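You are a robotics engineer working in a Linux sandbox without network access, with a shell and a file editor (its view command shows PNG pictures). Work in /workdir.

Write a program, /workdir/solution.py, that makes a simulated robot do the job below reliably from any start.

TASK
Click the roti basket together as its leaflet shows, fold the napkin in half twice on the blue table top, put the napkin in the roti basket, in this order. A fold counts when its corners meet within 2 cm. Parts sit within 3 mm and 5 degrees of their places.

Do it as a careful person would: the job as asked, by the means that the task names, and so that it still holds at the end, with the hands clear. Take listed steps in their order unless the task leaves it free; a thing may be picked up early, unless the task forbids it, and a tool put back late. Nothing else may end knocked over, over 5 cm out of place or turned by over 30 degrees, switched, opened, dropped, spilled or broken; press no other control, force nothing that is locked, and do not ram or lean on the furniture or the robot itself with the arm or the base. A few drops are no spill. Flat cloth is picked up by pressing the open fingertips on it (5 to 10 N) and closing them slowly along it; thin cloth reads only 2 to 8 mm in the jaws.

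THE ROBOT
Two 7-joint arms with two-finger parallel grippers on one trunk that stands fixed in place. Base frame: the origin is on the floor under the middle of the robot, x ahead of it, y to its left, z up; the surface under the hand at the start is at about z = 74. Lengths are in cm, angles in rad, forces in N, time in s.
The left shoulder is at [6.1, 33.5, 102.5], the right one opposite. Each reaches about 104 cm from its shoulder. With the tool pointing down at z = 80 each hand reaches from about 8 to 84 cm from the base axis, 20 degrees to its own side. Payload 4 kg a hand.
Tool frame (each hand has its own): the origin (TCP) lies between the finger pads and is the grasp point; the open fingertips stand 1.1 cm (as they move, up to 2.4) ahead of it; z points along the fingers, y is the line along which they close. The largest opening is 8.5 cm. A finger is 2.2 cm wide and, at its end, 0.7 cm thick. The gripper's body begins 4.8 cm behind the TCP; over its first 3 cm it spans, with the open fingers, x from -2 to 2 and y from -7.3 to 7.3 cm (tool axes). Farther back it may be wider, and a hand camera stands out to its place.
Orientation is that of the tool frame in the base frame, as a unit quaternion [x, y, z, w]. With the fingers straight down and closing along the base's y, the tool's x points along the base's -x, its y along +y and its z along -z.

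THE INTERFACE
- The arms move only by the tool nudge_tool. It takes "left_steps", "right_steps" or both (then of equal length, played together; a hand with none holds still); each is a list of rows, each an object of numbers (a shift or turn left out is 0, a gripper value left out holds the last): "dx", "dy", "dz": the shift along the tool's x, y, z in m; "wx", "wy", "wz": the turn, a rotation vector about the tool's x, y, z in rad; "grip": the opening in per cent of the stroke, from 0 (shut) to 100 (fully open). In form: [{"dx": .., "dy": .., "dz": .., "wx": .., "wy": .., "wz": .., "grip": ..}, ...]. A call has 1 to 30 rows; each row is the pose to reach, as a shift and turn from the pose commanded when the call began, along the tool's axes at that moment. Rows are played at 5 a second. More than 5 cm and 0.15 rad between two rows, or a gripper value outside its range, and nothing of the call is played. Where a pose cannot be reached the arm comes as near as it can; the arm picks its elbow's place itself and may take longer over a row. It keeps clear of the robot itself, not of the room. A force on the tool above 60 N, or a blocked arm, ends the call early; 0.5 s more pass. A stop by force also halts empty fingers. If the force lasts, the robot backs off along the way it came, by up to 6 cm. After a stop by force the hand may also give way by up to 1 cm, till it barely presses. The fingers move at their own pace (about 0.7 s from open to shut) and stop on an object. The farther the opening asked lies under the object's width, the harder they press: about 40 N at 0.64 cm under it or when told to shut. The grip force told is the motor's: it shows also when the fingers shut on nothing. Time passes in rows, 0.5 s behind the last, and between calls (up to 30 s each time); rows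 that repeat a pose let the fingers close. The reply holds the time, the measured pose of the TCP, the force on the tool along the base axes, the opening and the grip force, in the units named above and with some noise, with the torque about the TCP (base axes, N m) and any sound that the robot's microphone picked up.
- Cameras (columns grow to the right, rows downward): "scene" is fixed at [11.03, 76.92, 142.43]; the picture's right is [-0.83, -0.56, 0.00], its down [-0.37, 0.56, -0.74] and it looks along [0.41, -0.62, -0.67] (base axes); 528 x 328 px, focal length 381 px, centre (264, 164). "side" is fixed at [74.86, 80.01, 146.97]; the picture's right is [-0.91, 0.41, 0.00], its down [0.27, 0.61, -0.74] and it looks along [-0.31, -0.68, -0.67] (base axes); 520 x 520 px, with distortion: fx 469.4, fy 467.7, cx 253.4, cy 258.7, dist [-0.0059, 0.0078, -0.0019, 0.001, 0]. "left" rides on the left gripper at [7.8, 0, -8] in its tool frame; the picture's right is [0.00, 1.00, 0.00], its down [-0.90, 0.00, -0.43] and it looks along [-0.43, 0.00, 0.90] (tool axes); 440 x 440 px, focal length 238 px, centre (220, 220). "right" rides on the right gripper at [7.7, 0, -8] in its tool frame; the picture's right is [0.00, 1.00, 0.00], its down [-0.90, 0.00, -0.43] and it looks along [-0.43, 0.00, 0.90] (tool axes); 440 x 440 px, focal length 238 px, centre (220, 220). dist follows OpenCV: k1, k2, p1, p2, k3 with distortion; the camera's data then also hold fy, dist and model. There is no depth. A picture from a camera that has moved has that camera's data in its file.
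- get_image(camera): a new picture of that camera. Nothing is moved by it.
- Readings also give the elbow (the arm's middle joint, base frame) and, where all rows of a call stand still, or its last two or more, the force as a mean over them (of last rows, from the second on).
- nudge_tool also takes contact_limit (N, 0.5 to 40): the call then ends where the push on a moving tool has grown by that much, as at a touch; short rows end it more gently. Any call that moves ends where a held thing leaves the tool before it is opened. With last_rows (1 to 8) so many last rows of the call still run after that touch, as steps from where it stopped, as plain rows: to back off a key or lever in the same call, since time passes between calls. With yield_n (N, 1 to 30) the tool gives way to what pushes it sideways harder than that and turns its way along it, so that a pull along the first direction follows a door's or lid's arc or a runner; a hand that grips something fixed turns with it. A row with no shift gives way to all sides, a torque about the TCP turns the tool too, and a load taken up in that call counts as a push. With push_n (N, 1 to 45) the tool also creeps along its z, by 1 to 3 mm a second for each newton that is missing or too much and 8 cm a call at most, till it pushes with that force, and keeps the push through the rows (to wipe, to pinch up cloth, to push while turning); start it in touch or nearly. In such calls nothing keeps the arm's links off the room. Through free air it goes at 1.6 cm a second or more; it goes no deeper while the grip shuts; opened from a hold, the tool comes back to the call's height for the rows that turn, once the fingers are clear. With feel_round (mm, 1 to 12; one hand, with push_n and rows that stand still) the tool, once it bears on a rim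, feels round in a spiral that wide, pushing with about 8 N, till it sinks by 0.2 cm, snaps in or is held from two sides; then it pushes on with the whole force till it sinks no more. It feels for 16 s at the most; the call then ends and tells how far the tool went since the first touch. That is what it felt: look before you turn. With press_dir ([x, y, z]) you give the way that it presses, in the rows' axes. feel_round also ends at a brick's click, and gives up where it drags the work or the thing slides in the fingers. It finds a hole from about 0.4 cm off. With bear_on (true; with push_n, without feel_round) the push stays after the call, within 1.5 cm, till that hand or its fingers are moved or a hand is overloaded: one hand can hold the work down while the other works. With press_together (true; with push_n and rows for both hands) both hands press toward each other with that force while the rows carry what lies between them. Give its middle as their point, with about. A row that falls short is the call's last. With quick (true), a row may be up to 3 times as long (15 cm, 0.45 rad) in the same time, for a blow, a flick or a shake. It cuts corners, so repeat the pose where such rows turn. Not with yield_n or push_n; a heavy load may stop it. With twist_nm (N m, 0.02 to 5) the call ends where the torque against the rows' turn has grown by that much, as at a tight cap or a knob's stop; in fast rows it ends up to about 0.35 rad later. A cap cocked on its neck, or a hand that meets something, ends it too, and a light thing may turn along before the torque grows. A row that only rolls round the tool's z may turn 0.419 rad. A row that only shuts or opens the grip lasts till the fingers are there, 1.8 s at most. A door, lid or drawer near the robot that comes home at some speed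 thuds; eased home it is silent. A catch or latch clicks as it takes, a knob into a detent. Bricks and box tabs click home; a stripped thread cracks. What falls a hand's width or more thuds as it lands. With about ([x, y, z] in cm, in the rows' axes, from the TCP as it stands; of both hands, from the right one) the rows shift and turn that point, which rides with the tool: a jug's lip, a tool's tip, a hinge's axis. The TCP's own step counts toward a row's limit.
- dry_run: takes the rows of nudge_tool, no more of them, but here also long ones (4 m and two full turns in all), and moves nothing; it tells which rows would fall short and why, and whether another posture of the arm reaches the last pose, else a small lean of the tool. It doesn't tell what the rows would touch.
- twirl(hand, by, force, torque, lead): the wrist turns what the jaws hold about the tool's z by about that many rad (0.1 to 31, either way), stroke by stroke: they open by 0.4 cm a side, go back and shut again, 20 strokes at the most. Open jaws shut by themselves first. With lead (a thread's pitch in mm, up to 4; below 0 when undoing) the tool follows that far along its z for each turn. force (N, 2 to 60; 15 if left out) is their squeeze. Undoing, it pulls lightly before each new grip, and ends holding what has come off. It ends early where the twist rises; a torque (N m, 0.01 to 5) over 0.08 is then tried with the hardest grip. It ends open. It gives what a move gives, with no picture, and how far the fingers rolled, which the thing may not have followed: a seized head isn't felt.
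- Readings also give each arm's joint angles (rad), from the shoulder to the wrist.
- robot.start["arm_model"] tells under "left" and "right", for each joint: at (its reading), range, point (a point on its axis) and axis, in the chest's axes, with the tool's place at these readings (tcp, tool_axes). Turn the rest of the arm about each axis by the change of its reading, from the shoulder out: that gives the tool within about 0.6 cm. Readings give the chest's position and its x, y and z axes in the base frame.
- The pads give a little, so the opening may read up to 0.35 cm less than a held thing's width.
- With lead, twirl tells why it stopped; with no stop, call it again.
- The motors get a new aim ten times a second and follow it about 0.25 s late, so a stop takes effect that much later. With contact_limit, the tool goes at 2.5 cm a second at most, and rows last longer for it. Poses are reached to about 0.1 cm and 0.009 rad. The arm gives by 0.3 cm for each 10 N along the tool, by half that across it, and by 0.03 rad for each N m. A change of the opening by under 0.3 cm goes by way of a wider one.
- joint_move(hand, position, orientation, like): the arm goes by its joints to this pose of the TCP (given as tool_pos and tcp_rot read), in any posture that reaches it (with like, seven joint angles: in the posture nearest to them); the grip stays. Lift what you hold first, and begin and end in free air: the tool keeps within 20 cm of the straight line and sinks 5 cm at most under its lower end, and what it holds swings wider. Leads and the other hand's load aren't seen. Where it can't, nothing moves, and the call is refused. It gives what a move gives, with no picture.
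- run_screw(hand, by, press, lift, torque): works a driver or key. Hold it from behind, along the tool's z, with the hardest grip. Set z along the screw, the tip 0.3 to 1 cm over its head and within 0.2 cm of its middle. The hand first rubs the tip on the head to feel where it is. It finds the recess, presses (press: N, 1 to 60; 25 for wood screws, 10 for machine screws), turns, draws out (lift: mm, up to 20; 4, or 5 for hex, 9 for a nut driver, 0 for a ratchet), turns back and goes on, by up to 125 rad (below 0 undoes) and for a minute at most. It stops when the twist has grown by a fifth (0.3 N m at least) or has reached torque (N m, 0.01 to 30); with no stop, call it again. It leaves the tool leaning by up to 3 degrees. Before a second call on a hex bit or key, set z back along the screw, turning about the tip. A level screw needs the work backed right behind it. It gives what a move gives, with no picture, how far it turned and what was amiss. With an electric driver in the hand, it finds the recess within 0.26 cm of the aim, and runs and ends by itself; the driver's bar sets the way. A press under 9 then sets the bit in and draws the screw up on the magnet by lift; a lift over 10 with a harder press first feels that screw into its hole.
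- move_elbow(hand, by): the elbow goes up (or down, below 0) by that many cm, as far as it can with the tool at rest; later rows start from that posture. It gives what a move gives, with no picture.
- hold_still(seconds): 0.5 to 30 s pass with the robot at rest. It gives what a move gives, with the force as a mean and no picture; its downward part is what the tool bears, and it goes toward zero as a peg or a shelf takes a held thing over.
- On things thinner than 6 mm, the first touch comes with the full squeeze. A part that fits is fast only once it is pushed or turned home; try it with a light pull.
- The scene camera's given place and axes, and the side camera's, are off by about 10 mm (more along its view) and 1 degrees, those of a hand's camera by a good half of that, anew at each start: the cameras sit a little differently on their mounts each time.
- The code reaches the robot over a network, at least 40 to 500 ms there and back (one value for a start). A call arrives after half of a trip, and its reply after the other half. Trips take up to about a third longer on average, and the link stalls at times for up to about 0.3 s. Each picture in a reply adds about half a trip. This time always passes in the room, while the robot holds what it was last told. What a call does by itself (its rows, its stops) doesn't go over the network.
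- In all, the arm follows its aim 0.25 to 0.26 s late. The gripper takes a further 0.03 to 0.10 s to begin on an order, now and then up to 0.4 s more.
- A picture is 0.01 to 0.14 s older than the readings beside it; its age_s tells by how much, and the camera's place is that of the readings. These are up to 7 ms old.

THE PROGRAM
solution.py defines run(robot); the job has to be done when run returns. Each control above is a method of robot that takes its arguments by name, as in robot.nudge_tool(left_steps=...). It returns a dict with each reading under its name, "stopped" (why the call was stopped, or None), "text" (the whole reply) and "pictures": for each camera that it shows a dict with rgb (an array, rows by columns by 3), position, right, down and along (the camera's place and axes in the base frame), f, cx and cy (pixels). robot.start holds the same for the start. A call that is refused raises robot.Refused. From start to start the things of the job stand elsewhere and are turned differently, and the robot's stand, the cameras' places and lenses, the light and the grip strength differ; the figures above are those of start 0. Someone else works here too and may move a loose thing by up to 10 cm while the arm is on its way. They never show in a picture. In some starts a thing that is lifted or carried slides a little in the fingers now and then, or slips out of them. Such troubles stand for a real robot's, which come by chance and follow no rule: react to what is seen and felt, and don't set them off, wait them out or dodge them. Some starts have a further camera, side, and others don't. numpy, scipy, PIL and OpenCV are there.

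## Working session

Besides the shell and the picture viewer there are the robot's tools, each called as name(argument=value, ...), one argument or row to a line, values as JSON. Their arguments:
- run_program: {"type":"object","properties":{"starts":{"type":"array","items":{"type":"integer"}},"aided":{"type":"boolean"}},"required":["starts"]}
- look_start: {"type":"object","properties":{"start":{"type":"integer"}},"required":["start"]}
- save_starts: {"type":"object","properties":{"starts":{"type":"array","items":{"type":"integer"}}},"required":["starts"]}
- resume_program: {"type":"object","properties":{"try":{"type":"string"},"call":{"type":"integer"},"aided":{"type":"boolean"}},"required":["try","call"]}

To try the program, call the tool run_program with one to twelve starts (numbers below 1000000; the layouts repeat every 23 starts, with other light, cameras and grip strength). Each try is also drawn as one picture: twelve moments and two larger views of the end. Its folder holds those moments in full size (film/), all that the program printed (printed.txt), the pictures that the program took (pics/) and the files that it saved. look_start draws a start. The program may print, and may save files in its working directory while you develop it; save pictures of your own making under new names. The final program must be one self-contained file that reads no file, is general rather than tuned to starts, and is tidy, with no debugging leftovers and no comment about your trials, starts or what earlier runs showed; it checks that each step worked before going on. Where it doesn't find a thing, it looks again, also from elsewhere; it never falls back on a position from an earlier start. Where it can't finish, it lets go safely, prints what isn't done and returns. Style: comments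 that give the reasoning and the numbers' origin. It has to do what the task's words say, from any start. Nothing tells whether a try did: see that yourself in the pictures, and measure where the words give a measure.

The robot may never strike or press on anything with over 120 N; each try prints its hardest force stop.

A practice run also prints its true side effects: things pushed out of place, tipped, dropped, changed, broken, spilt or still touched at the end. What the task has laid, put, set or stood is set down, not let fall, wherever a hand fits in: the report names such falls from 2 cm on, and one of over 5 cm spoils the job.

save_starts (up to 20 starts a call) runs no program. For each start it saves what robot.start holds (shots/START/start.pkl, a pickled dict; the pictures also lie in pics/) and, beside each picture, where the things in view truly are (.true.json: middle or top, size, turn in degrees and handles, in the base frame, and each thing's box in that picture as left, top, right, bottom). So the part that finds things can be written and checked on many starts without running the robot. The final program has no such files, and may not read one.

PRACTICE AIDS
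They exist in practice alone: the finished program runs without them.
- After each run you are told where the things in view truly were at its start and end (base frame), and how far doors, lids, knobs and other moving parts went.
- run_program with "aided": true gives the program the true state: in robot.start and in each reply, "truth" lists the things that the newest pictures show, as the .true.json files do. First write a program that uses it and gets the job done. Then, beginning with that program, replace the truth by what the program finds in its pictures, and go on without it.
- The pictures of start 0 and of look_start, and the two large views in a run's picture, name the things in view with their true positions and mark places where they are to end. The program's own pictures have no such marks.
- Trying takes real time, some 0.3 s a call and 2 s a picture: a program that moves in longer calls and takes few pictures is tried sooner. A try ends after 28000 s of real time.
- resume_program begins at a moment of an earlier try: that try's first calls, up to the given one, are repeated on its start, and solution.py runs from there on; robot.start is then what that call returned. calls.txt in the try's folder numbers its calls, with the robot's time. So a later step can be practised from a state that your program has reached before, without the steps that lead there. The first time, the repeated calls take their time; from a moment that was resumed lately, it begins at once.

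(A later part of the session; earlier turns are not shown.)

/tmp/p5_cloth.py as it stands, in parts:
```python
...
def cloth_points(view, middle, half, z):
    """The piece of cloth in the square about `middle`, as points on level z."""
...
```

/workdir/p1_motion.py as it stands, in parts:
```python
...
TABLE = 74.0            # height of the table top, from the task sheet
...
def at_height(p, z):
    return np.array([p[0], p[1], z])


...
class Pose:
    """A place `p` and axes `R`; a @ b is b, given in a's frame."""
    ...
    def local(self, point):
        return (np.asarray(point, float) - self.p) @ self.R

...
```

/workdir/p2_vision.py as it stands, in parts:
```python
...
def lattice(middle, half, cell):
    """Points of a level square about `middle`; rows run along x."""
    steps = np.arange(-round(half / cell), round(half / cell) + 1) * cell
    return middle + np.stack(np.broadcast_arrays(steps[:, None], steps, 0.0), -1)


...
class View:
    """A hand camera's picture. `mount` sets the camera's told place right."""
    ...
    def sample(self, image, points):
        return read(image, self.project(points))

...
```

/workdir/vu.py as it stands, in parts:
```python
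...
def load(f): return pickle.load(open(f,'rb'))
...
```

```bash
cd /workdir && for s in 5 28 51 74 97 120 143 166 189 212; do grep -h '^RES' runs/031_start$s/log.txt | python -c "
import sys,numpy as np
np.set_printoptions(precision=1,suppress=True,linewidth=200,sign=' ')
for l in sys.stdin:
    w=l.split(); v=np.array(w[5:],float).reshape(2,4,3)[...,:2]; print(w[1:5],v[1,0],(v[1,1:]-v[1,0]).ravel())
"; echo; done; grep -n "def scoop" -A14 runs/031_start5/solution.py | cut -c1-220
```

```text
['0', '179', '3', '0'] [ 50.5  24.4] [-0.6  0.  -1.2  1.  -0.6 -0.3]
['1', '0', '0.32', '0'] [ 51.3  24.7] [-0.6 -0.6 -1.3  0.9 -0.6 -0.3]
['2', '0', '0.32', '0'] [ 60.   1.] [-0.4 -1.7 -1.2 -0.1 -0.4 -0.7]
['3', '0', '0.32', '0'] [ 59.  -20.6] [-1.  -2.7 -1.6 -1.1 -0.8 -1.4]

['0', '181', '3', '0'] [ 50.4  24.7] [-0.7 -0.1 -1.3  0.7 -0.8 -0.3]
['1', '0', '0.33', '1'] [ 51.4  24.8] [-0.9 -0.4 -1.3  0.9 -0.9 -0.2]
['2', '0', '0.33', '1'] [ 60.3   1. ] [-0.6 -1.5 -1.4  0.  -0.6 -0.5]
['3', '0', '0.33', '1'] [ 59.3 -21.2] [-1.3 -2.  -1.8 -0.5 -1.1 -0.7]

['0', '179', '3', '0'] [ 47.7  23.9] [ 3.2 -2.4  2.2  1.3  2.2 -0.3]
['1', '1', '0.19', '2'] [ 47.2  24.7] [ 3.1 -2.8  2.1  1.4  2.2 -0.1]
['2', '1', '0.19', '2'] [ 53.9   5.6] [ 5.8 -5.4  1.1  1.5  2.2  0.4]
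['3', '1', '0.19', '2'] [ 56.7 -16.9] [ 2.7 -6.4 -1.8  0.2  0.8 -0.1]

['0', '181', '3', '0'] [ 50.2  24.5] [-0.7  0.  -1.1  0.7 -0.5 -0.5]
['1', '1', '0.33', '3'] [ 50.2  24.6] [-0.7 -0.5 -1.   0.7 -0.6 -0.4]
['2', '1', '0.33', '3'] [ 59.1   1.9] [-0.5 -1.4 -0.9 -0.2 -0.5 -0.5]
['3', '1', '0.33', '3'] [ 58.6 -20.9] [-1.3 -1.4 -1.6  0.  -0.8 -0.1]

['0', '179', '3', '0'] [ 50.2  24.6] [ 0.3 -0.7 -0.2  0.3 -0.5 -0.4]
['1', '2', '0.45', '4'] [ 50.1  25.1] [ 0.2 -0.6 -0.3  0.2 -0.5 -0.4]
['2', '2', '0.45', '4'] [ 51.6   5.8] [ 0.5 -0.6 -0.3 -0.2 -0.2 -0.7]
['3', '2', '0.45', '4'] [ 55.7 -21.8] [-1.3  0.1 -1.5  0.8 -1.   0. ]

['0', '181', '3', '0'] [ 49.9  24.9] [-0.4 -0.4 -1.4  0.7 -0.7 -0.4]
['1', '2', '0.27', '5'] [ 49.6  25.3] [-0.5 -0.6 -1.5  0.4 -0.8 -0.5]
['2', '2', '0.27', '5'] [ 51.6   5.4] [ 0.  -1.  -1.4 -0.6 -0.3 -0.9]
['3', '2', '0.27', '5'] [ 55.1 -21.6] [-0.3 -1.  -1.4  0.7 -0.7 -0.3]

['0', '179', '3', '0'] [ 50.5  24.5] [-0.2 -0.3 -0.7  0.5 -0.6 -0.4]
['1', '3', '1.08', '6'] [ 49.9  26.3] [ 0.9 -2.  -0.1 -0.2 -0.6 -0.4]
['2', '3', '1.08', '6'] [ 59.4   2.2] [ 0.8 -3.   0.4 -1.3 -0.6 -0.4]
['3', '3', '1.08', '6'] [ 60.4 -21.6] [-0.7 -2.8 -0.5 -1.3 -0.8  0.1]

['0', '181', '3', '0'] [ 50.   24.5] [ 0.1 -0.3 -0.3  0.5 -0.6 -0.3]
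['1', '3', '0.33', '7'] [ 48.3  26.5] [ 1.1 -2.3  0.1 -0.2 -0.5 -0.4]
['2', '3', '0.33', '7'] [ 57.    2.2] [ 1.3 -2.8  0.4 -0.9 -0.5 -0.5]
['3', '3', '0.33', '7'] [ 58.5 -21. ] [-0.6 -2.3 -0.9 -0.6 -1.1  0. ]

['0', '179', '3', '0'] [ 50.1  24.6] [-0.1 -0.5 -0.8  0.4 -0.8 -0.3]
['1', '4', '0.28', '8'] [ 50.3  25.9] [-0.1 -1.5 -0.8  0.  -0.8 -0.3]
['2', '4', '0.28', '8'] [ 60.5   1. ] [-0.2 -2.1 -0.9 -0.6 -0.7 -0.6]
['3', '4', '0.28', '8'] [ 59.4 -22.1] [-0.6 -1.8 -1.  -0.4 -0.7 -0.4]

['0', '181', '3', '0'] [ 49.7  24.4] [-0.6  0.  -1.2  1.7 -0.3 -0.7]
['1', '4', '1.08', '9'] [ 49.8  25.6] [-0.7 -0.2 -1.1  1.5 -0.3 -0.6]
['2', '4', '1.08', '9'] [ 58.3   2.8] [-0.8 -1.2 -1.3  0.5 -0.3 -0.8]
['3', '4', '1.08', '9'] [ 56.8 -19.9] [-1.1 -1.1 -1.4  0.5 -0.7 -0.8]

342:def scoop(a,h,e,inw,th,b,o=1.0,F=6,pin=1):
343-    """e: point on the nose; inw: direction into the cloth"""
344-    W=(b+o)/np.cos(np.radians(th)); Rr=down(wrap(azimuth(inw)-90,180),th,azimuth(inw)); c=Rr[:,1]*np.sign(Rr[:,1]@inw)
345-    tip=lambda w:np.interp(w/STROKE*100,[20,35,60,100],[2.42,2.35,2.06,1.08])
346-    def at(w,adv,z): return Pose(at_height(e,74+z+0.7*np.sin(np.radians(th)))+inw*(adv-o)+c*w/2,Rr).backed(tip(w))
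347-    a.move(h,at(W,0,7),grip=W); a.move(h,at(W,0,1.2),step=2)
348-    a.nudge(**{h+'_steps':[{}]*8},push_n=F)
349-    P0=at(W,0,0); ws=list(np.linspace(W,0,int(W/0.34)+1))+[0]*4; rows=[]
350-    for w,w2 in zip([W]+ws[:-1],ws):
351-        q=P0.local(at(w2,(W-w2)*np.cos(np.radians(th))*pin,0).p-(tip(W)-tip(w2))*Rr[:,2]*0)
352-        rows.append({'grip':100*w/STROKE,'dy':q[1]/100,'dz':q[2]/100})
353-    a.nudge(**{h+'_steps':rows},push_n=F); say(a,'pinched',h)
354-    return a.pose(h)
355-def twofold(a,O,end=180,ins=3,flatten=True,dr=0):
356-    h,g='right','left'; W=4.2
```

```bash
cd /workdir && tail -28 runs/032_start5/solution.py | cut -c1-250; for d in runs/032_start*; do grep -h '^RES' $d/log.txt | python -c "
import sys,numpy as np
np.set_printoptions(precision=1,suppress=True,linewidth=200,sign=' ')
for l in sys.stdin:
    w=l.split(); v=np.array(w[5:],float).reshape(2,4,3); print(w[1:5],v[1,0],(v[1,1:]-v[1,0]).ravel(), '%.1f'%max(np.linalg.norm(x-y) for x in v[1] for y in v[1]))
"; echo; done
```

```text
    M=at(*E).point([0,0,TIP]); R=at(*E).R
    T=lambda s,z,t=0,w=0:tips_at(at_height(M,74+z)+d*s+w*u,turn(np.cross(UP,-d),-t)@R)
    a.move(h,T(0,1.6),T(0,1.6),grip=1.5); a.move(h,T(0.5,3),T(1,6),step=0.8)
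    if flatten:
        a.move(h,T(-1,5),grip=0); a.move(h,T(-0.5,2.5),T(1.3,1.0),step=0.6); a.nudge(right_steps=[{}]*8,push_n=3)
        P=a.pose(h); a.play({h:[P.shifted(d*f) for f in np.linspace(0.2,1.2,6)]},push_n=2)
        a.move(h,a.pose(h).shifted(6*UP),step=1.5)
    c4=nap(a,'pr'); print('RES',0,end,ins,dr,*c2.ravel(),*c4.ravel())
    a.move(h,Pose(O-d*2+22*UP,down(0))); shot(a,h,'over')
    return u,d,c4
def main(robot,k):
    a=Arms(robot); h='right'; O=np.array([39,8,74.]); corner=k<8; lead=(-0.5,2)[k%2]; back=(0,-30)[k//2%2]
    u,d,c4=twofold(a,O,end=179)
    K=np.array(tru(a,'napkin')[0]['corners']); nose=np.sort((K-O)@u)[:2].mean(); print('K',K.tolist(),nose)
    O=O+nose*u+d*((c4[0]-O)@d+12.6)
    e,inw,th,b=(O+1.0*d+0.3*u,unit(u-d),10,4.2) if corner else (O-5.5*d,u,10,3.5)
    P=scoop(a,h,e,inw,th,b); op=a.opening(h)
    c5=nap(a,'pin3'); print('RES',1,corner*1,op,k,*c4.ravel(),*c5.ravel())
    t0=P.point([0,0,TIP]); L=np.mean((c5-t0)@inw); print('L',L)
    G=lambda p,z,way,th=0:tips_at(at_height(p,74+z),down(way-90,th,way))
    w0=azimuth(inw); Bk=flat(50.5,-26.1,-97); w1=83-45*corner; H=L+7
    a.move(h,*[G(t0+inw*s,z,w0) for s,z in ((-1,3),(2,10),(L*0.5,L),(L*0.5,H))],step=1.5); c6=nap(a,'hang3')
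    s0=(11 if corner else 7)+lead*0.3; q=lambda s:Bk.p+heading(w1)*s
    a.move(h,G(q(s0),H,w1),step=2); a.move(h,G(q(s0+0.5),L+3,w1),step=1.2); c7=nap(a,'rim3'); print('RES',2,corner*1,op,k,*c6.ravel(),*c7.ravel(),*[] ); print('Z',c6[:,2],c7[:,2])
    end=G(q(s0-L+1-lead),2.3,w1,back)
    a.move(h,G(q(s0-1-lead*0.5),L-1,w1,back/4),G(q(s0-L/2-lead),L/2+1,w1,back/2),end,step=1.0); c8=nap(a,'laid3')
    a.move(h,end,end,grip=2.5); a.move(h,end.backed(3),G(q(-2),15,83),step=1); c9=nap(a,'f3'); shot(a,h,'f3r')
    print('RES',3,corner*1,lead,back,k,*c4.ravel(),*c9.ravel())
['0', '179', '3', '0'] [ 50.2  24.8  74.1] [-0.1 -0.6  0.3 -0.6  0.3  0.1 -0.6 -0.4  0.1] 1.0
['1', '1', '0.25', '5'] [ 50.1  25.3  74.1] [-0.1 -0.7  0.3 -0.5  0.2  0.1 -0.5 -0.4  0.1] 1.0
['2', '1', '0.25', '5'] [ 58.3 -21.2  75.4] [ 2.1  2.9  1.9  0.4  2.7  1.2  1.4  1.5  0.4] 4.1

['0', '179', '3', '0'] [ 50.3  24.6  74.1] [-0.3 -0.3  0.4 -0.9  0.7  0.  -0.6 -0.4  0.1] 1.2
['1', '1', '0.32', '6'] [ 50.1  25.3  74.1] [-0.2 -0.3  0.4 -0.9  0.6  0.  -0.5 -0.5  0.1] 1.2
['2', '1', '0.32', '6'] [ 58.9 -18.2  75.5] [ 1.5 -0.1  1.9 -0.2  0.2  1.3  0.4 -0.2  1. ] 2.4

['0', '179', '3', '0'] [ 50.2  24.5  74.1] [ 0.  -0.5  0.4 -0.3  0.3  0.2 -0.8 -0.3  0.1] 0.9
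['1', '1', '0.32', '7'] [ 49.9  25.   74.1] [ 0.  -0.5  0.4 -0.3  0.1  0.2 -0.7 -0.3  0.1] 0.8
['2', '1', '0.32', '7'] [ 58.8 -18.5  75.2] [ 1.9  2.4  2.3 -0.5  0.3  1.4 -0.1  0.   1.1] 3.8

['0', '179', '3', '0'] [ 50.4  24.4  74.1] [-0.3 -0.4  0.3 -0.6  0.4  0.1 -0.7 -0.3  0.1] 0.9
['1', '0', '0.31', '8'] [ 50.7  25.7  74.1] [-0.5 -1.4  0.4 -0.7  0.   0.1 -0.7 -0.3  0.1] 1.5
['2', '0', '0.31', '8'] [ 58.1 -22.2  75. ] [-0.5  5.   2.7 -0.6  4.9  1.3  0.4  4.4  1.3] 5.7

['0', '179', '3', '0'] [ 50.   24.5  74.1] [ 0.4 -0.5  0.3 -0.2  0.5  0.1 -0.6 -0.4  0.1] 1.2
['1', '0', '0.28', '9'] [ 50.2  25.5  74.1] [ 0.1 -1.3  0.3 -0.4  0.1  0.2 -0.6 -0.3  0.1] 1.5
['2', '0', '0.28', '9'] [ 58.  -20.9  74.5] [-0.3  4.2  4.4 -0.8  4.6  4.3 -0.3  4.4  4.4] 6.3

['0', '179', '3', '0'] [ 50.3  24.5  74.1] [-0.2 -0.4  0.4 -1.   0.7  0.  -0.5 -0.4  0.1] 1.4
['1', '0', '0.42', '10'] [ 50.4  26.3  74.1] [-0.3 -1.4  0.4 -1.1  0.2  0.1 -0.6 -0.3  0.1] 1.8
['2', '0', '0.42', '10'] [ 57.8 -22.   74.9] [-0.1  4.   2.9 -1.4  2.7  1.1 -0.4  0.9  1.1] 4.9

['0', '179', '3', '0'] [ 50.   24.7  74.1] [ 0.1 -0.7  0.3 -0.6  0.3  0.1 -0.6 -0.3  0.1] 1.2
['1', '0', '0.28', '11'] [ 50.3  25.9  74.1] [-0.2 -1.5  0.4 -0.7  0.   0.1 -0.6 -0.3  0.1] 1.6
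['2', '0', '0.28', '11'] [ 57.3 -22.4  74.8] [ 0.2  4.3  2.8 -1.1  3.6  1.2 -0.6  2.1  1. ] 5.1

['0', '179', '3', '0'] [ 50.3  24.7  74.1] [-0.2 -0.6  0.4 -0.6  0.3  0.1 -0.6 -0.4  0.1] 1.0
['1', '1', '0.38', '1'] [ 50.4  25.4  74.1] [-0.5 -0.9  0.4 -0.7  0.3  0.1 -0.6 -0.4  0.1] 1.3
['2', '1', '0.38', '1'] [ 58.6 -18.5  75.1] [ 2.   2.2  2.9 -0.3  0.3  1.3  0.1 -0.1  0.9] 4.2

['0', '179', '3', '0'] [ 50.5  24.5  74.1] [ 0.2 -0.5  0.3 -0.3  0.4  0.1 -0.6 -0.4  0.1] 1.0
['1', '1', '0.28', '0'] [ 50.5  25.3  74.1] [-0.1 -0.8  0.3 -0.3  0.3  0.1 -0.5 -0.4  0.1] 1.1
['2', '1', '0.28', '0'] [ 59.  -18.8  75.4] [ 1.5  2.5  2.6 -0.4  0.6  1.2 -0.3  0.4  1.1] 3.9

['0', '179', '3', '0'] [ 50.2  24.7  74.1] [ 0.4 -0.9  0.3  0.   0.   0.2 -0.5 -0.4  0.1] 1.0
['1', '1', '0.84', '2'] [ 50.4  25.5  74.1] [ 0.3 -0.9  0.3  0.   0.   0.2 -0.5 -0.3  0.1] 1.0
['2', '1', '0.84', '2'] [ 58.  -19.7  74.9] [ 3.   3.2  3.3  0.7  1.2  1.4  0.6  1.1  1.1] 5.5

['0', '179', '3', '0'] [ 50.3  24.4  74.1] [-0.1 -0.6  0.3 -0.4  0.3  0.1 -0.5 -0.3  0.1] 1.0
['1', '1', '0.28', '3'] [ 50.3  24.7  74.1] [-0.2 -0.6  0.3 -0.4  0.3  0.1 -0.5 -0.3  0.1] 0.9
['2', '1', '0.28', '3'] [ 59.7 -19.6  75.5] [ 2.3  2.9  2.4  0.3  1.6  1.3  0.1  0.9  1. ] 4.4

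['0', '179', '3', '0'] [ 50.4  24.4  74.1] [ 0.5 -1.   0.3  0.  -0.1  0.2 -0.6 -0.4  0.1] 1.3
['1', '1', '0.4', '4'] [ 50.2  24.9  74.1] [ 0.5 -0.9  0.3  0.  -0.2  0.2 -0.6 -0.4  0.1] 1.2
['2', '1', '0.4', '4'] [ 58.9 -20.6  75.7] [ 1.   1.8  1.5  0.7  1.   0.6  0.6  0.9  0.6] 2.5
Traceback (most recent call last):
  File "<string>", line 5, in <module>
    w=l.split(); v=np.array(w[5:],float).reshape(2,4,3); print(w[1:5],v[1,0],(v[1,1:]-v[1,0]).ravel(), '%.1f'%max(np.linalg.norm(x-y) for x in v[1] for y in v[1]))
                   ~~~~~~~~~~~~~~~~~~~~~~~~~~~~~^^^^^^^
ValueError: cannot reshape array of size 25 into shape (2,4,3)
Traceback (most recent call last):
  File "<string>", line 5, in <module>
    w=l.split(); v=np.array(w[5:],float).reshape(2,4,3); print(w[1:5],v[1,0],(v[1,1:]-v[1,0]).ravel(), '%.1f'%max(np.linalg.norm(x-y) for x in v[1] for y in v[1]))
                   ~~~~~~~~~~~~~~~~~~~~~~~~~~~~~^^^^^^^
ValueError: cannot reshape array of size 25 into shape (2,4,3)
Traceback (most recent call last):
  File "<string>", line 5, in <module>
    w=l.split(); v=np.array(w[5:],float).reshape(2,4,3); print(w[1:5],v[1,0],(v[1,1:]-v[1,0]).ravel(), '%.1f'%max(np.linalg.norm(x-y) for x in v[1] for y in v[1]))
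                   ~~~~~~~~~~~~~~~~~~~~~~~~~~~~~^^^^^^^
ValueError: cannot reshape array of size 25 into shape (2,4,3)
Traceback (most recent call last):
  File "<string>", line 5, in <module>
    w=l.split(); v=np.array(w[5:],float).reshape(2,4,3); print(w[1:5],v[1,0],(v[1,1:]-v[1,0]).ravel(), '%.1f'%max(np.linalg.norm(x-y) for x in v[1] for y in v[1]))
                   ~~~~~~~~~~~~~~~~~~~~~~~~~~~~~^^^^^^^
ValueError: cannot reshape array of size 25 into shape (2,4,3)
Traceback (most recent call last):
  File "<string>", line 5, in <module>
    w=l.split(); v=np.array(w[5:],float).reshape(2,4,3); print(w[1:5],v[1,0],(v[1,1:]-v[1,0]).ravel(), '%.1f'%max(np.linalg.norm(x-y) for x in v[1] for y in v[1]))
                   ~~~~~~~~~~~~~~~~~~~~~~~~~~~~~^^^^^^^
ValueError: cannot reshape array of size 25 into shape (2,4,3)
Traceback (most recent call last):
  File "<string>", line 5, in <module>
    w=l.split(); v=np.array(w[5:],float).reshape(2,4,3); print(w[1:5],v[1,0],(v[1,1:]-v[1,0]).ravel(), '%.1f'%max(np.linalg.norm(x-y) for x in v[1] for y in v[1]))
                   ~~~~~~~~~~~~~~~~~~~~~~~~~~~~~^^^^^^^
ValueError: cannot reshape array of size 25 into shape (2,4,3)
Traceback (most recent call last):
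  File "<string>", line 5, in <module>
    w=l.split(); v=np.array(w[5:],float).reshape(2,4,3); print(w[1:5],v[1,0],(v[1,1:]-v[1,0]).ravel(), '%.1f'%max(np.linalg.norm(x-y) for x in v[1] for y in v[1]))
                   ~~~~~~~~~~~~~~~~~~~~~~~~~~~~~^^^^^^^
ValueError: cannot reshape array of size 25 into shape (2,4,3)
Traceback (most recent call last):
  File "<string>", line 5, in <module>
    w=l.split(); v=np.array(w[5:],float).reshape(2,4,3); print(w[1:5],v[1,0],(v[1,1:]-v[1,0]).ravel(), '%.1f'%max(np.linalg.norm(x-y) for x in v[1] for y in v[1]))
                   ~~~~~~~~~~~~~~~~~~~~~~~~~~~~~^^^^^^^
ValueError: cannot reshape array of size 25 into shape (2,4,3)
Traceback (most recent call last):
  File "<string>", line 5, in <module>
    w=l.split(); v=np.array(w[5:],float).reshape(2,4,3); print(w[1:5],v[1,0],(v[1,1:]-v[1,0]).ravel(), '%.1f'%max(np.linalg.norm(x-y) for x in v[1] for y in v[1]))
                   ~~~~~~~~~~~~~~~~~~~~~~~~~~~~~^^^^^^^
ValueError: cannot reshape array of size 25 into shape (2,4,3)
Traceback (most recent call last):
  File "<string>", line 5, in <module>
    w=l.split(); v=np.array(w[5:],float).reshape(2,4,3); print(w[1:5],v[1,0],(v[1,1:]-v[1,0]).ravel(), '%.1f'%max(np.linalg.norm(x-y) for x in v[1] for y in v[1]))
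                   ~~~~~~~~~~~~~~~~~~~~~~~~~~~~~^^^^^^^
ValueError: cannot reshape array of size 25 into shape (2,4,3)
Traceback (most recent call last):
  File "<string>", line 5, in <module>
    w=l.split(); v=np.array(w[5:],float).reshape(2,4,3); print(w[1:5],v[1,0],(v[1,1:]-v[1,0]).ravel(), '%.1f'%max(np.linalg.norm(x-y) for x in v[1] for y in v[1]))
                   ~~~~~~~~~~~~~~~~~~~~~~~~~~~~~^^^^^^^
ValueError: cannot reshape array of size 25 into shape (2,4,3)
Traceback (most recent call last):
  File "<string>", line 5, in <module>
    w=l.split(); v=np.array(w[5:],float).reshape(2,4,3); print(w[1:5],v[1,0],(v[1,1:]-v[1,0]).ravel(), '%.1f'%max(np.linalg.norm(x-y) for x in v[1] for y in v[1]))
                   ~~~~~~~~~~~~~~~~~~~~~~~~~~~~~^^^^^^^
ValueError: cannot reshape array of size 25 into shape (2,4,3)
```

```bash
cd /workdir && cat vu.py | head -30; cat > t61.py <<'E'
from vu import *
import glob,pickle
ims=[]
for s in range(401,412):
    fs=sorted(glob.glob(f'runs/052_start{s}/*look_down_r.pkl'))
    for k,f in enumerate(fs[-2:]):
        d=pickle.load(open(f,'rb')); l=d['last']
        v=View(d['pic'],Pose(*d['mount']),Pose(l['right_tool_pos'],Rotation.from_quat(l['right_tcp_rot']).as_matrix()),l['right_opening'])
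        B=Pose(*d['loose']['basket'][0])
        if k==0:
            m=np.array(d['loose']['napkin'][0][0]); P=cloth_points(v,m,14,TABLE+0.4); r=cv2.minAreaRect(P[:,:2].astype(np.float32))
            print(s,np.round(r[1],1),round(r[2]),round(len(P)/100),end=' | ')
            ims.append(v.sample(v.rgb,lattice(at_height(m,74.4),12,0.075)).astype(np.uint8)[::-1,::-1,::-1])
        else:
            P=B.local(cloth_points(v,B.p,16,TABLE+2)); print(P.min(0)[:2].round(1),P.max(0)[:2].round(1),round(len(P)/100))
ims.append(ims[0]*0)
cv2.imwrite('v.png',np.vstack([np.hstack(ims[:6]),np.hstack(ims[6:])]))
E
python t61.py
```

```text
# offline prelude for pkl files of dev2.py
import itertools,glob,pickle,sys,time,os
for f in('p1_motion.py','p2_vision.py','p3_scene.py','p4_basket.py'): exec(open(f).read())
np.set_printoptions(precision=2,suppress=True,linewidth=200)
from mont import montage
def load(f): return pickle.load(open(f,'rb'))
SH={s.name:s for s in(BASKET,GRID,TRIM,HANDLE,HOLDER,NAPKIN,LEAFLET)}
NAME={'basket':'roti basket','grid':'steam grid','trim':'rim trim','handle':'basket handle'}
def tpose(t):
    n=t['name']; x,y,z=t['centre']
    dy,dz={'steam grid':(90,-0.05),'rim trim':(0,0.65),'basket handle':(90,2.05),'roti basket':(0,-2.25)}[n]
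    return flat(x,y,t['yaw']+dy,z+dz)
def tru(d,name): return [t for t in d['truth'] if t['name']==name and 'centre' in t]
def tool_of(d): h=d['cam']; return Pose(d['last'][h+'_tool_pos'],Rotation.from_quat(d['last'][h+'_tcp_rot']).as_matrix())
def mk(d): return View(d['pic'],Pose(*d['mount']),tool_of(d),d['last'][d['cam']+'_opening'])
def V(r,s,n):
    f=sorted(glob.glob(f'runs/{r:03d}_start{s}/{n:03d}_*.pkl' if isinstance(n,int) else f'runs/{r:03d}_start{s}/*{n}*.pkl'))[0]; d=load(f); return mk(d),d
def nums(P): return np.r_[P.p,np.degrees(Rotation.from_matrix(P.R).as_rotvec())]
def err(P,T): e=T.inverse()@P; return np.r_[e.p,wrap(e.yaw,180)]
def big(v,z=2): return cv2.resize(v.rgb[...,::-1].astype(np.uint8),None,fx=z,fy=z,interpolation=cv2.INTER_CUBIC)
def overlay(v,z=2,crop=None,im=None):
    im=big(v,z) if im is None else im; px,out,off,w,g,_=v.last
    for p,o,f,ww,gg in zip(px,out,off,w,g):
        q=(p+(f+gg)*o+.5)*z-.5; cv2.circle(im,tuple(int(x) for x in np.round(q)),1,(0,200,0) if ww>.5 and abs(gg)<1 else (255,0,255) if ww>.5 else (0,255,255),-1)
    return im if crop is None else im[crop[1]*z:crop[3]*z,crop[0]*z:crop[2]*z]
class FA:
    pass
def scene_of(d):
    s=Scene(FA()); s.near_edge,s.right_end=d['bounds']
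    for n,v in d['loose'].items(): s.loose[SH[n]]=[Pose(*x) for x in v]Traceback (most recent call last):
  File "/workdir/t61.py", line 11, in <module>
    m=np.array(d['loose']['napkin'][0][0]); P=cloth_points(v,m,14,TABLE+0.4); r=cv2.minAreaRect(P[:,:2].astype(np.float32))
                                              ^^^^^^^^^^^^
NameError: name 'cloth_points' is not defined
```

View /workdir/v.png

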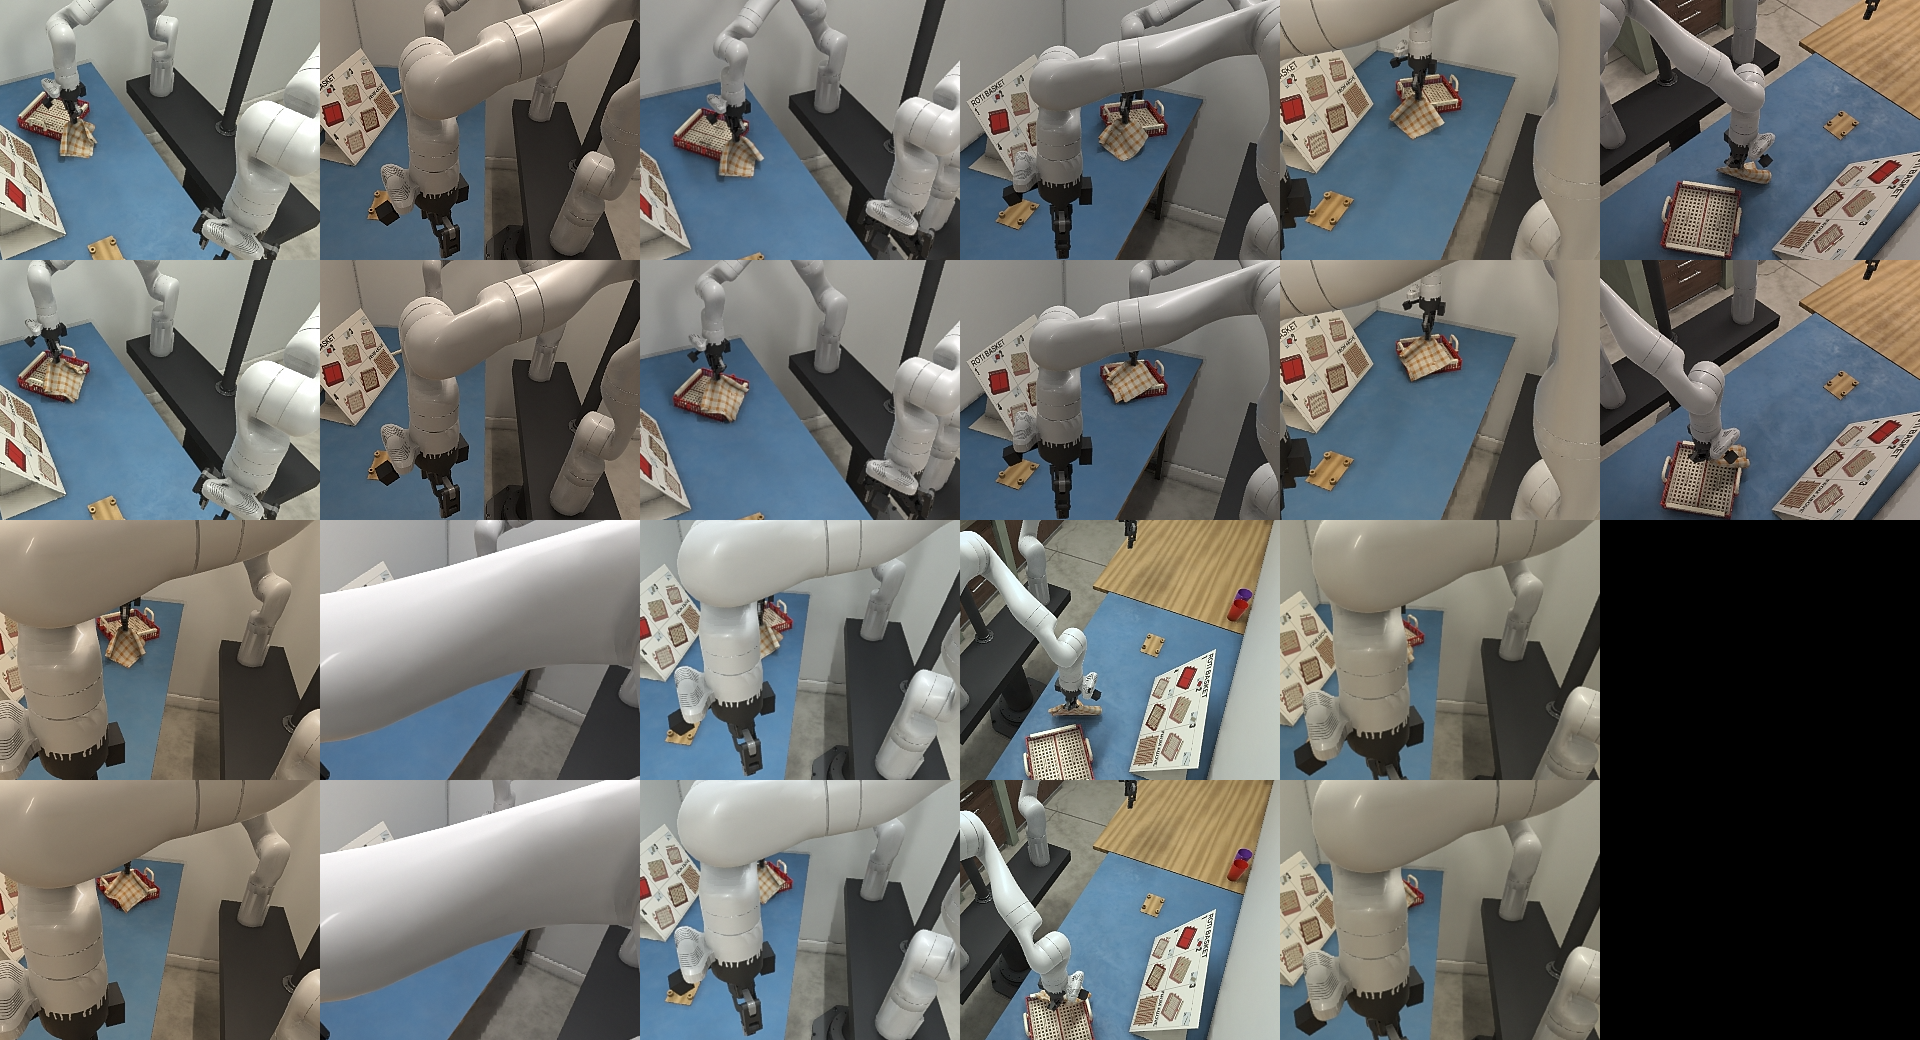

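```bash
cd /workdir && sed -n '/FORCED at seat trim/,/== handle/p' runs/052_start411/log.txt | sed 's/np.float64//g; s/  */ /g' | cut -c1-230 | head -40
```

```text
FORCED at seat trim
forced slip; looking again
 061 fallen1 trim at [ 42. -35.] [(1.0, [24.1, -43.7, 83.3], 23, 43), (0.99, [35.4, -38.8, 75.4], 97, 1), (0.84, [24.0, -33.2, 77.5], 92, 3)] 
 064 fallen3 trim at [ 24. -44.] [] [([56.5, -35.1, 78.3], 97.0, 0), ([36.3, -37.6, 78.4], 97.0, 0)]
 067 fallen3 trim at [ 35. -39.] [(0.91, [36.1, -37.6, 77.8], 97, 2)] [([56.5, -35.1, 78.3], 97.0, 0), ([36.3, -37.6, 78.4], 97.0, 0)]
== trim left t 351 cost 11.14 at [ 36.1 -37.6] 97 lean x 21 y-16 cam -90-> -0 to [ 40.5 -18. 75.3] 180 STOP
 ! l 366.3 [ 34.38 -36.29 80.88] F [-0.8, -0.4, 1.6] stopped in row 4 (left hand): by as much as was asked; the commanded pose now lies on the ['heard: snap']
 felt [-0.16 -0.06 -1.86]
the fingers were stopped short of a trim; looking again
 069 fallen1 trim at [ 36. -38.] [(0.99, [36.5, -38.1, 75.0], 97, 5), (0.85, [21.9, -35.3, 76.7], 97, 11)] 
 072 fallen3 trim at [ 36. -38.] [(0.92, [36.1, -37.6, 77.8], 97, 1)] [([56.6, -35.1, 78.3], 97.0, 0), ([36.4, -37.7, 78.3], 97.0, 0)]
== trim left t 384 cost 11.18 at [ 36.1 -37.6] 97 lean x 21 y-17 cam -90-> -0 to [ 40.5 -18. 75.3] 180 STOP
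 ! l 401.1 [ 34.49 -36.53 80.88] F [0.4, -0.3, 1.7] stopped in row 2 (left hand): by as much as was asked; the commanded pose now lies on the []
 felt [ 0.11 -0.07 -1.77]
the fingers were stopped short of a trim; looking again
 074 fallen1 trim at [ 36. -38.] [(0.99, [36.4, -37.1, 75.0], 98, 9), (0.87, [20.9, -36.2, 75.1], 84, 12)] 
 077 fallen3 trim at [ 36. -37.] [(0.93, [36.1, -37.7, 77.8], 97, 1)] [([56.6, -35.1, 78.3], 97.0, 0), ([36.4, -37.7, 78.3], 97.0, 0)]
== trim left t 420 cost 11.30 at [ 36.1 -37.7] 97 lean x 21 y-16 cam -90-> -0 to [ 40.5 -18. 75.3] 180 STOP
 ! l 438.8 [ 34.35 -36.35 80.89] F [0.4, -0.7, 1.0] stopped in row 3 (left hand): by as much as was asked; the commanded pose now lies on the []
 felt [-0.19 0.01 -1.94]
the fingers were stopped short of a trim; looking again
 079 fallen1 trim at [ 36. -38.] [(0.99, [36.4, -37.2, 75.0], 98, 12), (0.87, [21.0, -35.9, 75.3], 86, 8)] 
 082 fallen3 trim at [ 36. -37.] [(0.93, [36.2, -37.9, 77.9], 97, 1)] [([56.6, -35.2, 78.3], 98.0, 0), ([36.5, -37.8, 78.3], 98.0, 0)]
== trim left t 459 cost 10.77 at [ 36.2 -37.9] 97 lean x 21 y-16 cam -90-> -0 to [ 40.5 -18. 75.3] 180 STOP
 ! l 475.2 [ 34.69 -36.87 80.9 ] F [0.2, 0.0, -0.3] stopped in row 3 (left hand): by as much as was asked; the commanded pose now lies on the []
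 felt [ 0.08 -0.18 -1.67]
the fingers were stopped short of a trim; looking again
 084 fallen1 trim at [ 36. -38.] [(1.0, [36.4, -37.0, 75.0], 98, 4), (0.86, [21.1, -35.7, 75.1], 91, 1)] 
 087 fallen3 trim at [ 36. -37.] [(0.93, [36.3, -38.0, 77.8], 97, 1)] [([56.7, -35.2, 78.3], 98.0, 0), ([36.5, -37.9, 78.3], 98.0, 0)]
== trim left t 493 cost 11.31 at [ 36.3 -38. ] 97 lean x 21 y-17 cam -90-> -0 to [ 40.5 -18. 75.3] 180 STOP
 ! l 508.9 [ 34.28 -36.83 80.9 ] F [0.4, 0.2, 0.5] stopped in row 3 (left hand): by as much as was asked; the commanded pose now lies on the []
 felt [ 0. 0.19 -1.96]
the fingers were stopped short of a trim; looking again
 089 fallen1 trim at [ 36. -38.] [(0.99, [36.6, -38.1, 75.0], 98, 6), (0.86, [21.0, -35.9, 75.2], 91, 1)] 
 092 fallen3 trim at [ 37. -38.] [(0.93, [36.3, -38.0, 77.8], 97, 1)] [([56.7, -35.2, 78.3], 98.0, 0), ([36.5, -37.9, 78.3], 98.0, 0)]
== trim left t 529 cost 11.19 at [ 36.3 -38. ] 97 lean x 21 y-17 cam -90-> -0 to [ 40.5 -18. 75.3] 180 STOP
 ! l 546.7 [ 34.45 -36.68 80.88] F [0.5, -0.8, 0.6] stopped in row 3 (left hand): by as much as was asked; the commanded pose now lies on the []
 felt [-0.06 0.03 -1.88]
the fingers were stopped short of a trim; looking again
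 094 fallen1 trim at [ 36. -38.] [(0.99, [36.7, -39.1, 75.0], 98, 1), (0.85, [21.4, -35.6, 75.8], 93, 4)] 
```

```bash
cd /workdir && sed -i "s/'p4_basket.py'): exec/'p4_basket.py','p5_cloth.py'): exec/" vu.py && python t61.py; cat ed.py
```

```text
401 [15.9 16. ] 4 227 | [-10.8 -12. ] [10.8 12.2] 419
402 [16.  15.7] 4 231 | [-11.5 -12. ] [10.9 12.1] 416
403 [16.3 15.7] 5 236 | [-12.7  -9.5] [10.9 10.7] 339
404 [16.  15.8] 5 229 | [-10.8  -9.7] [10.8 12.2] 396
405 [16.  15.6] 3 230 | [-10.5  -9.7] [10.7 10.7] 367
406 [16.1 15.7] 4 231 | [-10.5  -9.6] [10.7 12.1] 403
407 [16.5 15.4] 4 232 | [-10.8 -12.1] [10.9 12.1] 409
408 [16.3 15.5] 3 231 | [-13.3 -12.2] [11.4 12.1] 436
409 [16.  15.4] 1 230 | [-10.9 -12.2] [11.   9.8] 397
410 [16.  15.6] 4 229 | [-10.8  -9.6] [10.8 10.8] 363
411 [16.  15.3] 3 227 | [-10.7  -9.5] [10.8 12.1] 377
def sub(f,a,b,n=1):
    s=open(f).read(); assert s.count(a)>=1,(f,a); assert n!=1 or s.count(a)==1,(f,a,s.count(a)); open(f,'w').write(s.replace(a,b))
def cut(f,a,b,new):
    s=open(f).read(); i=s.index(a); j=s.index(b,i) if b else len(s); open(f,'w').write(s[:i]+new+s[j:])
```

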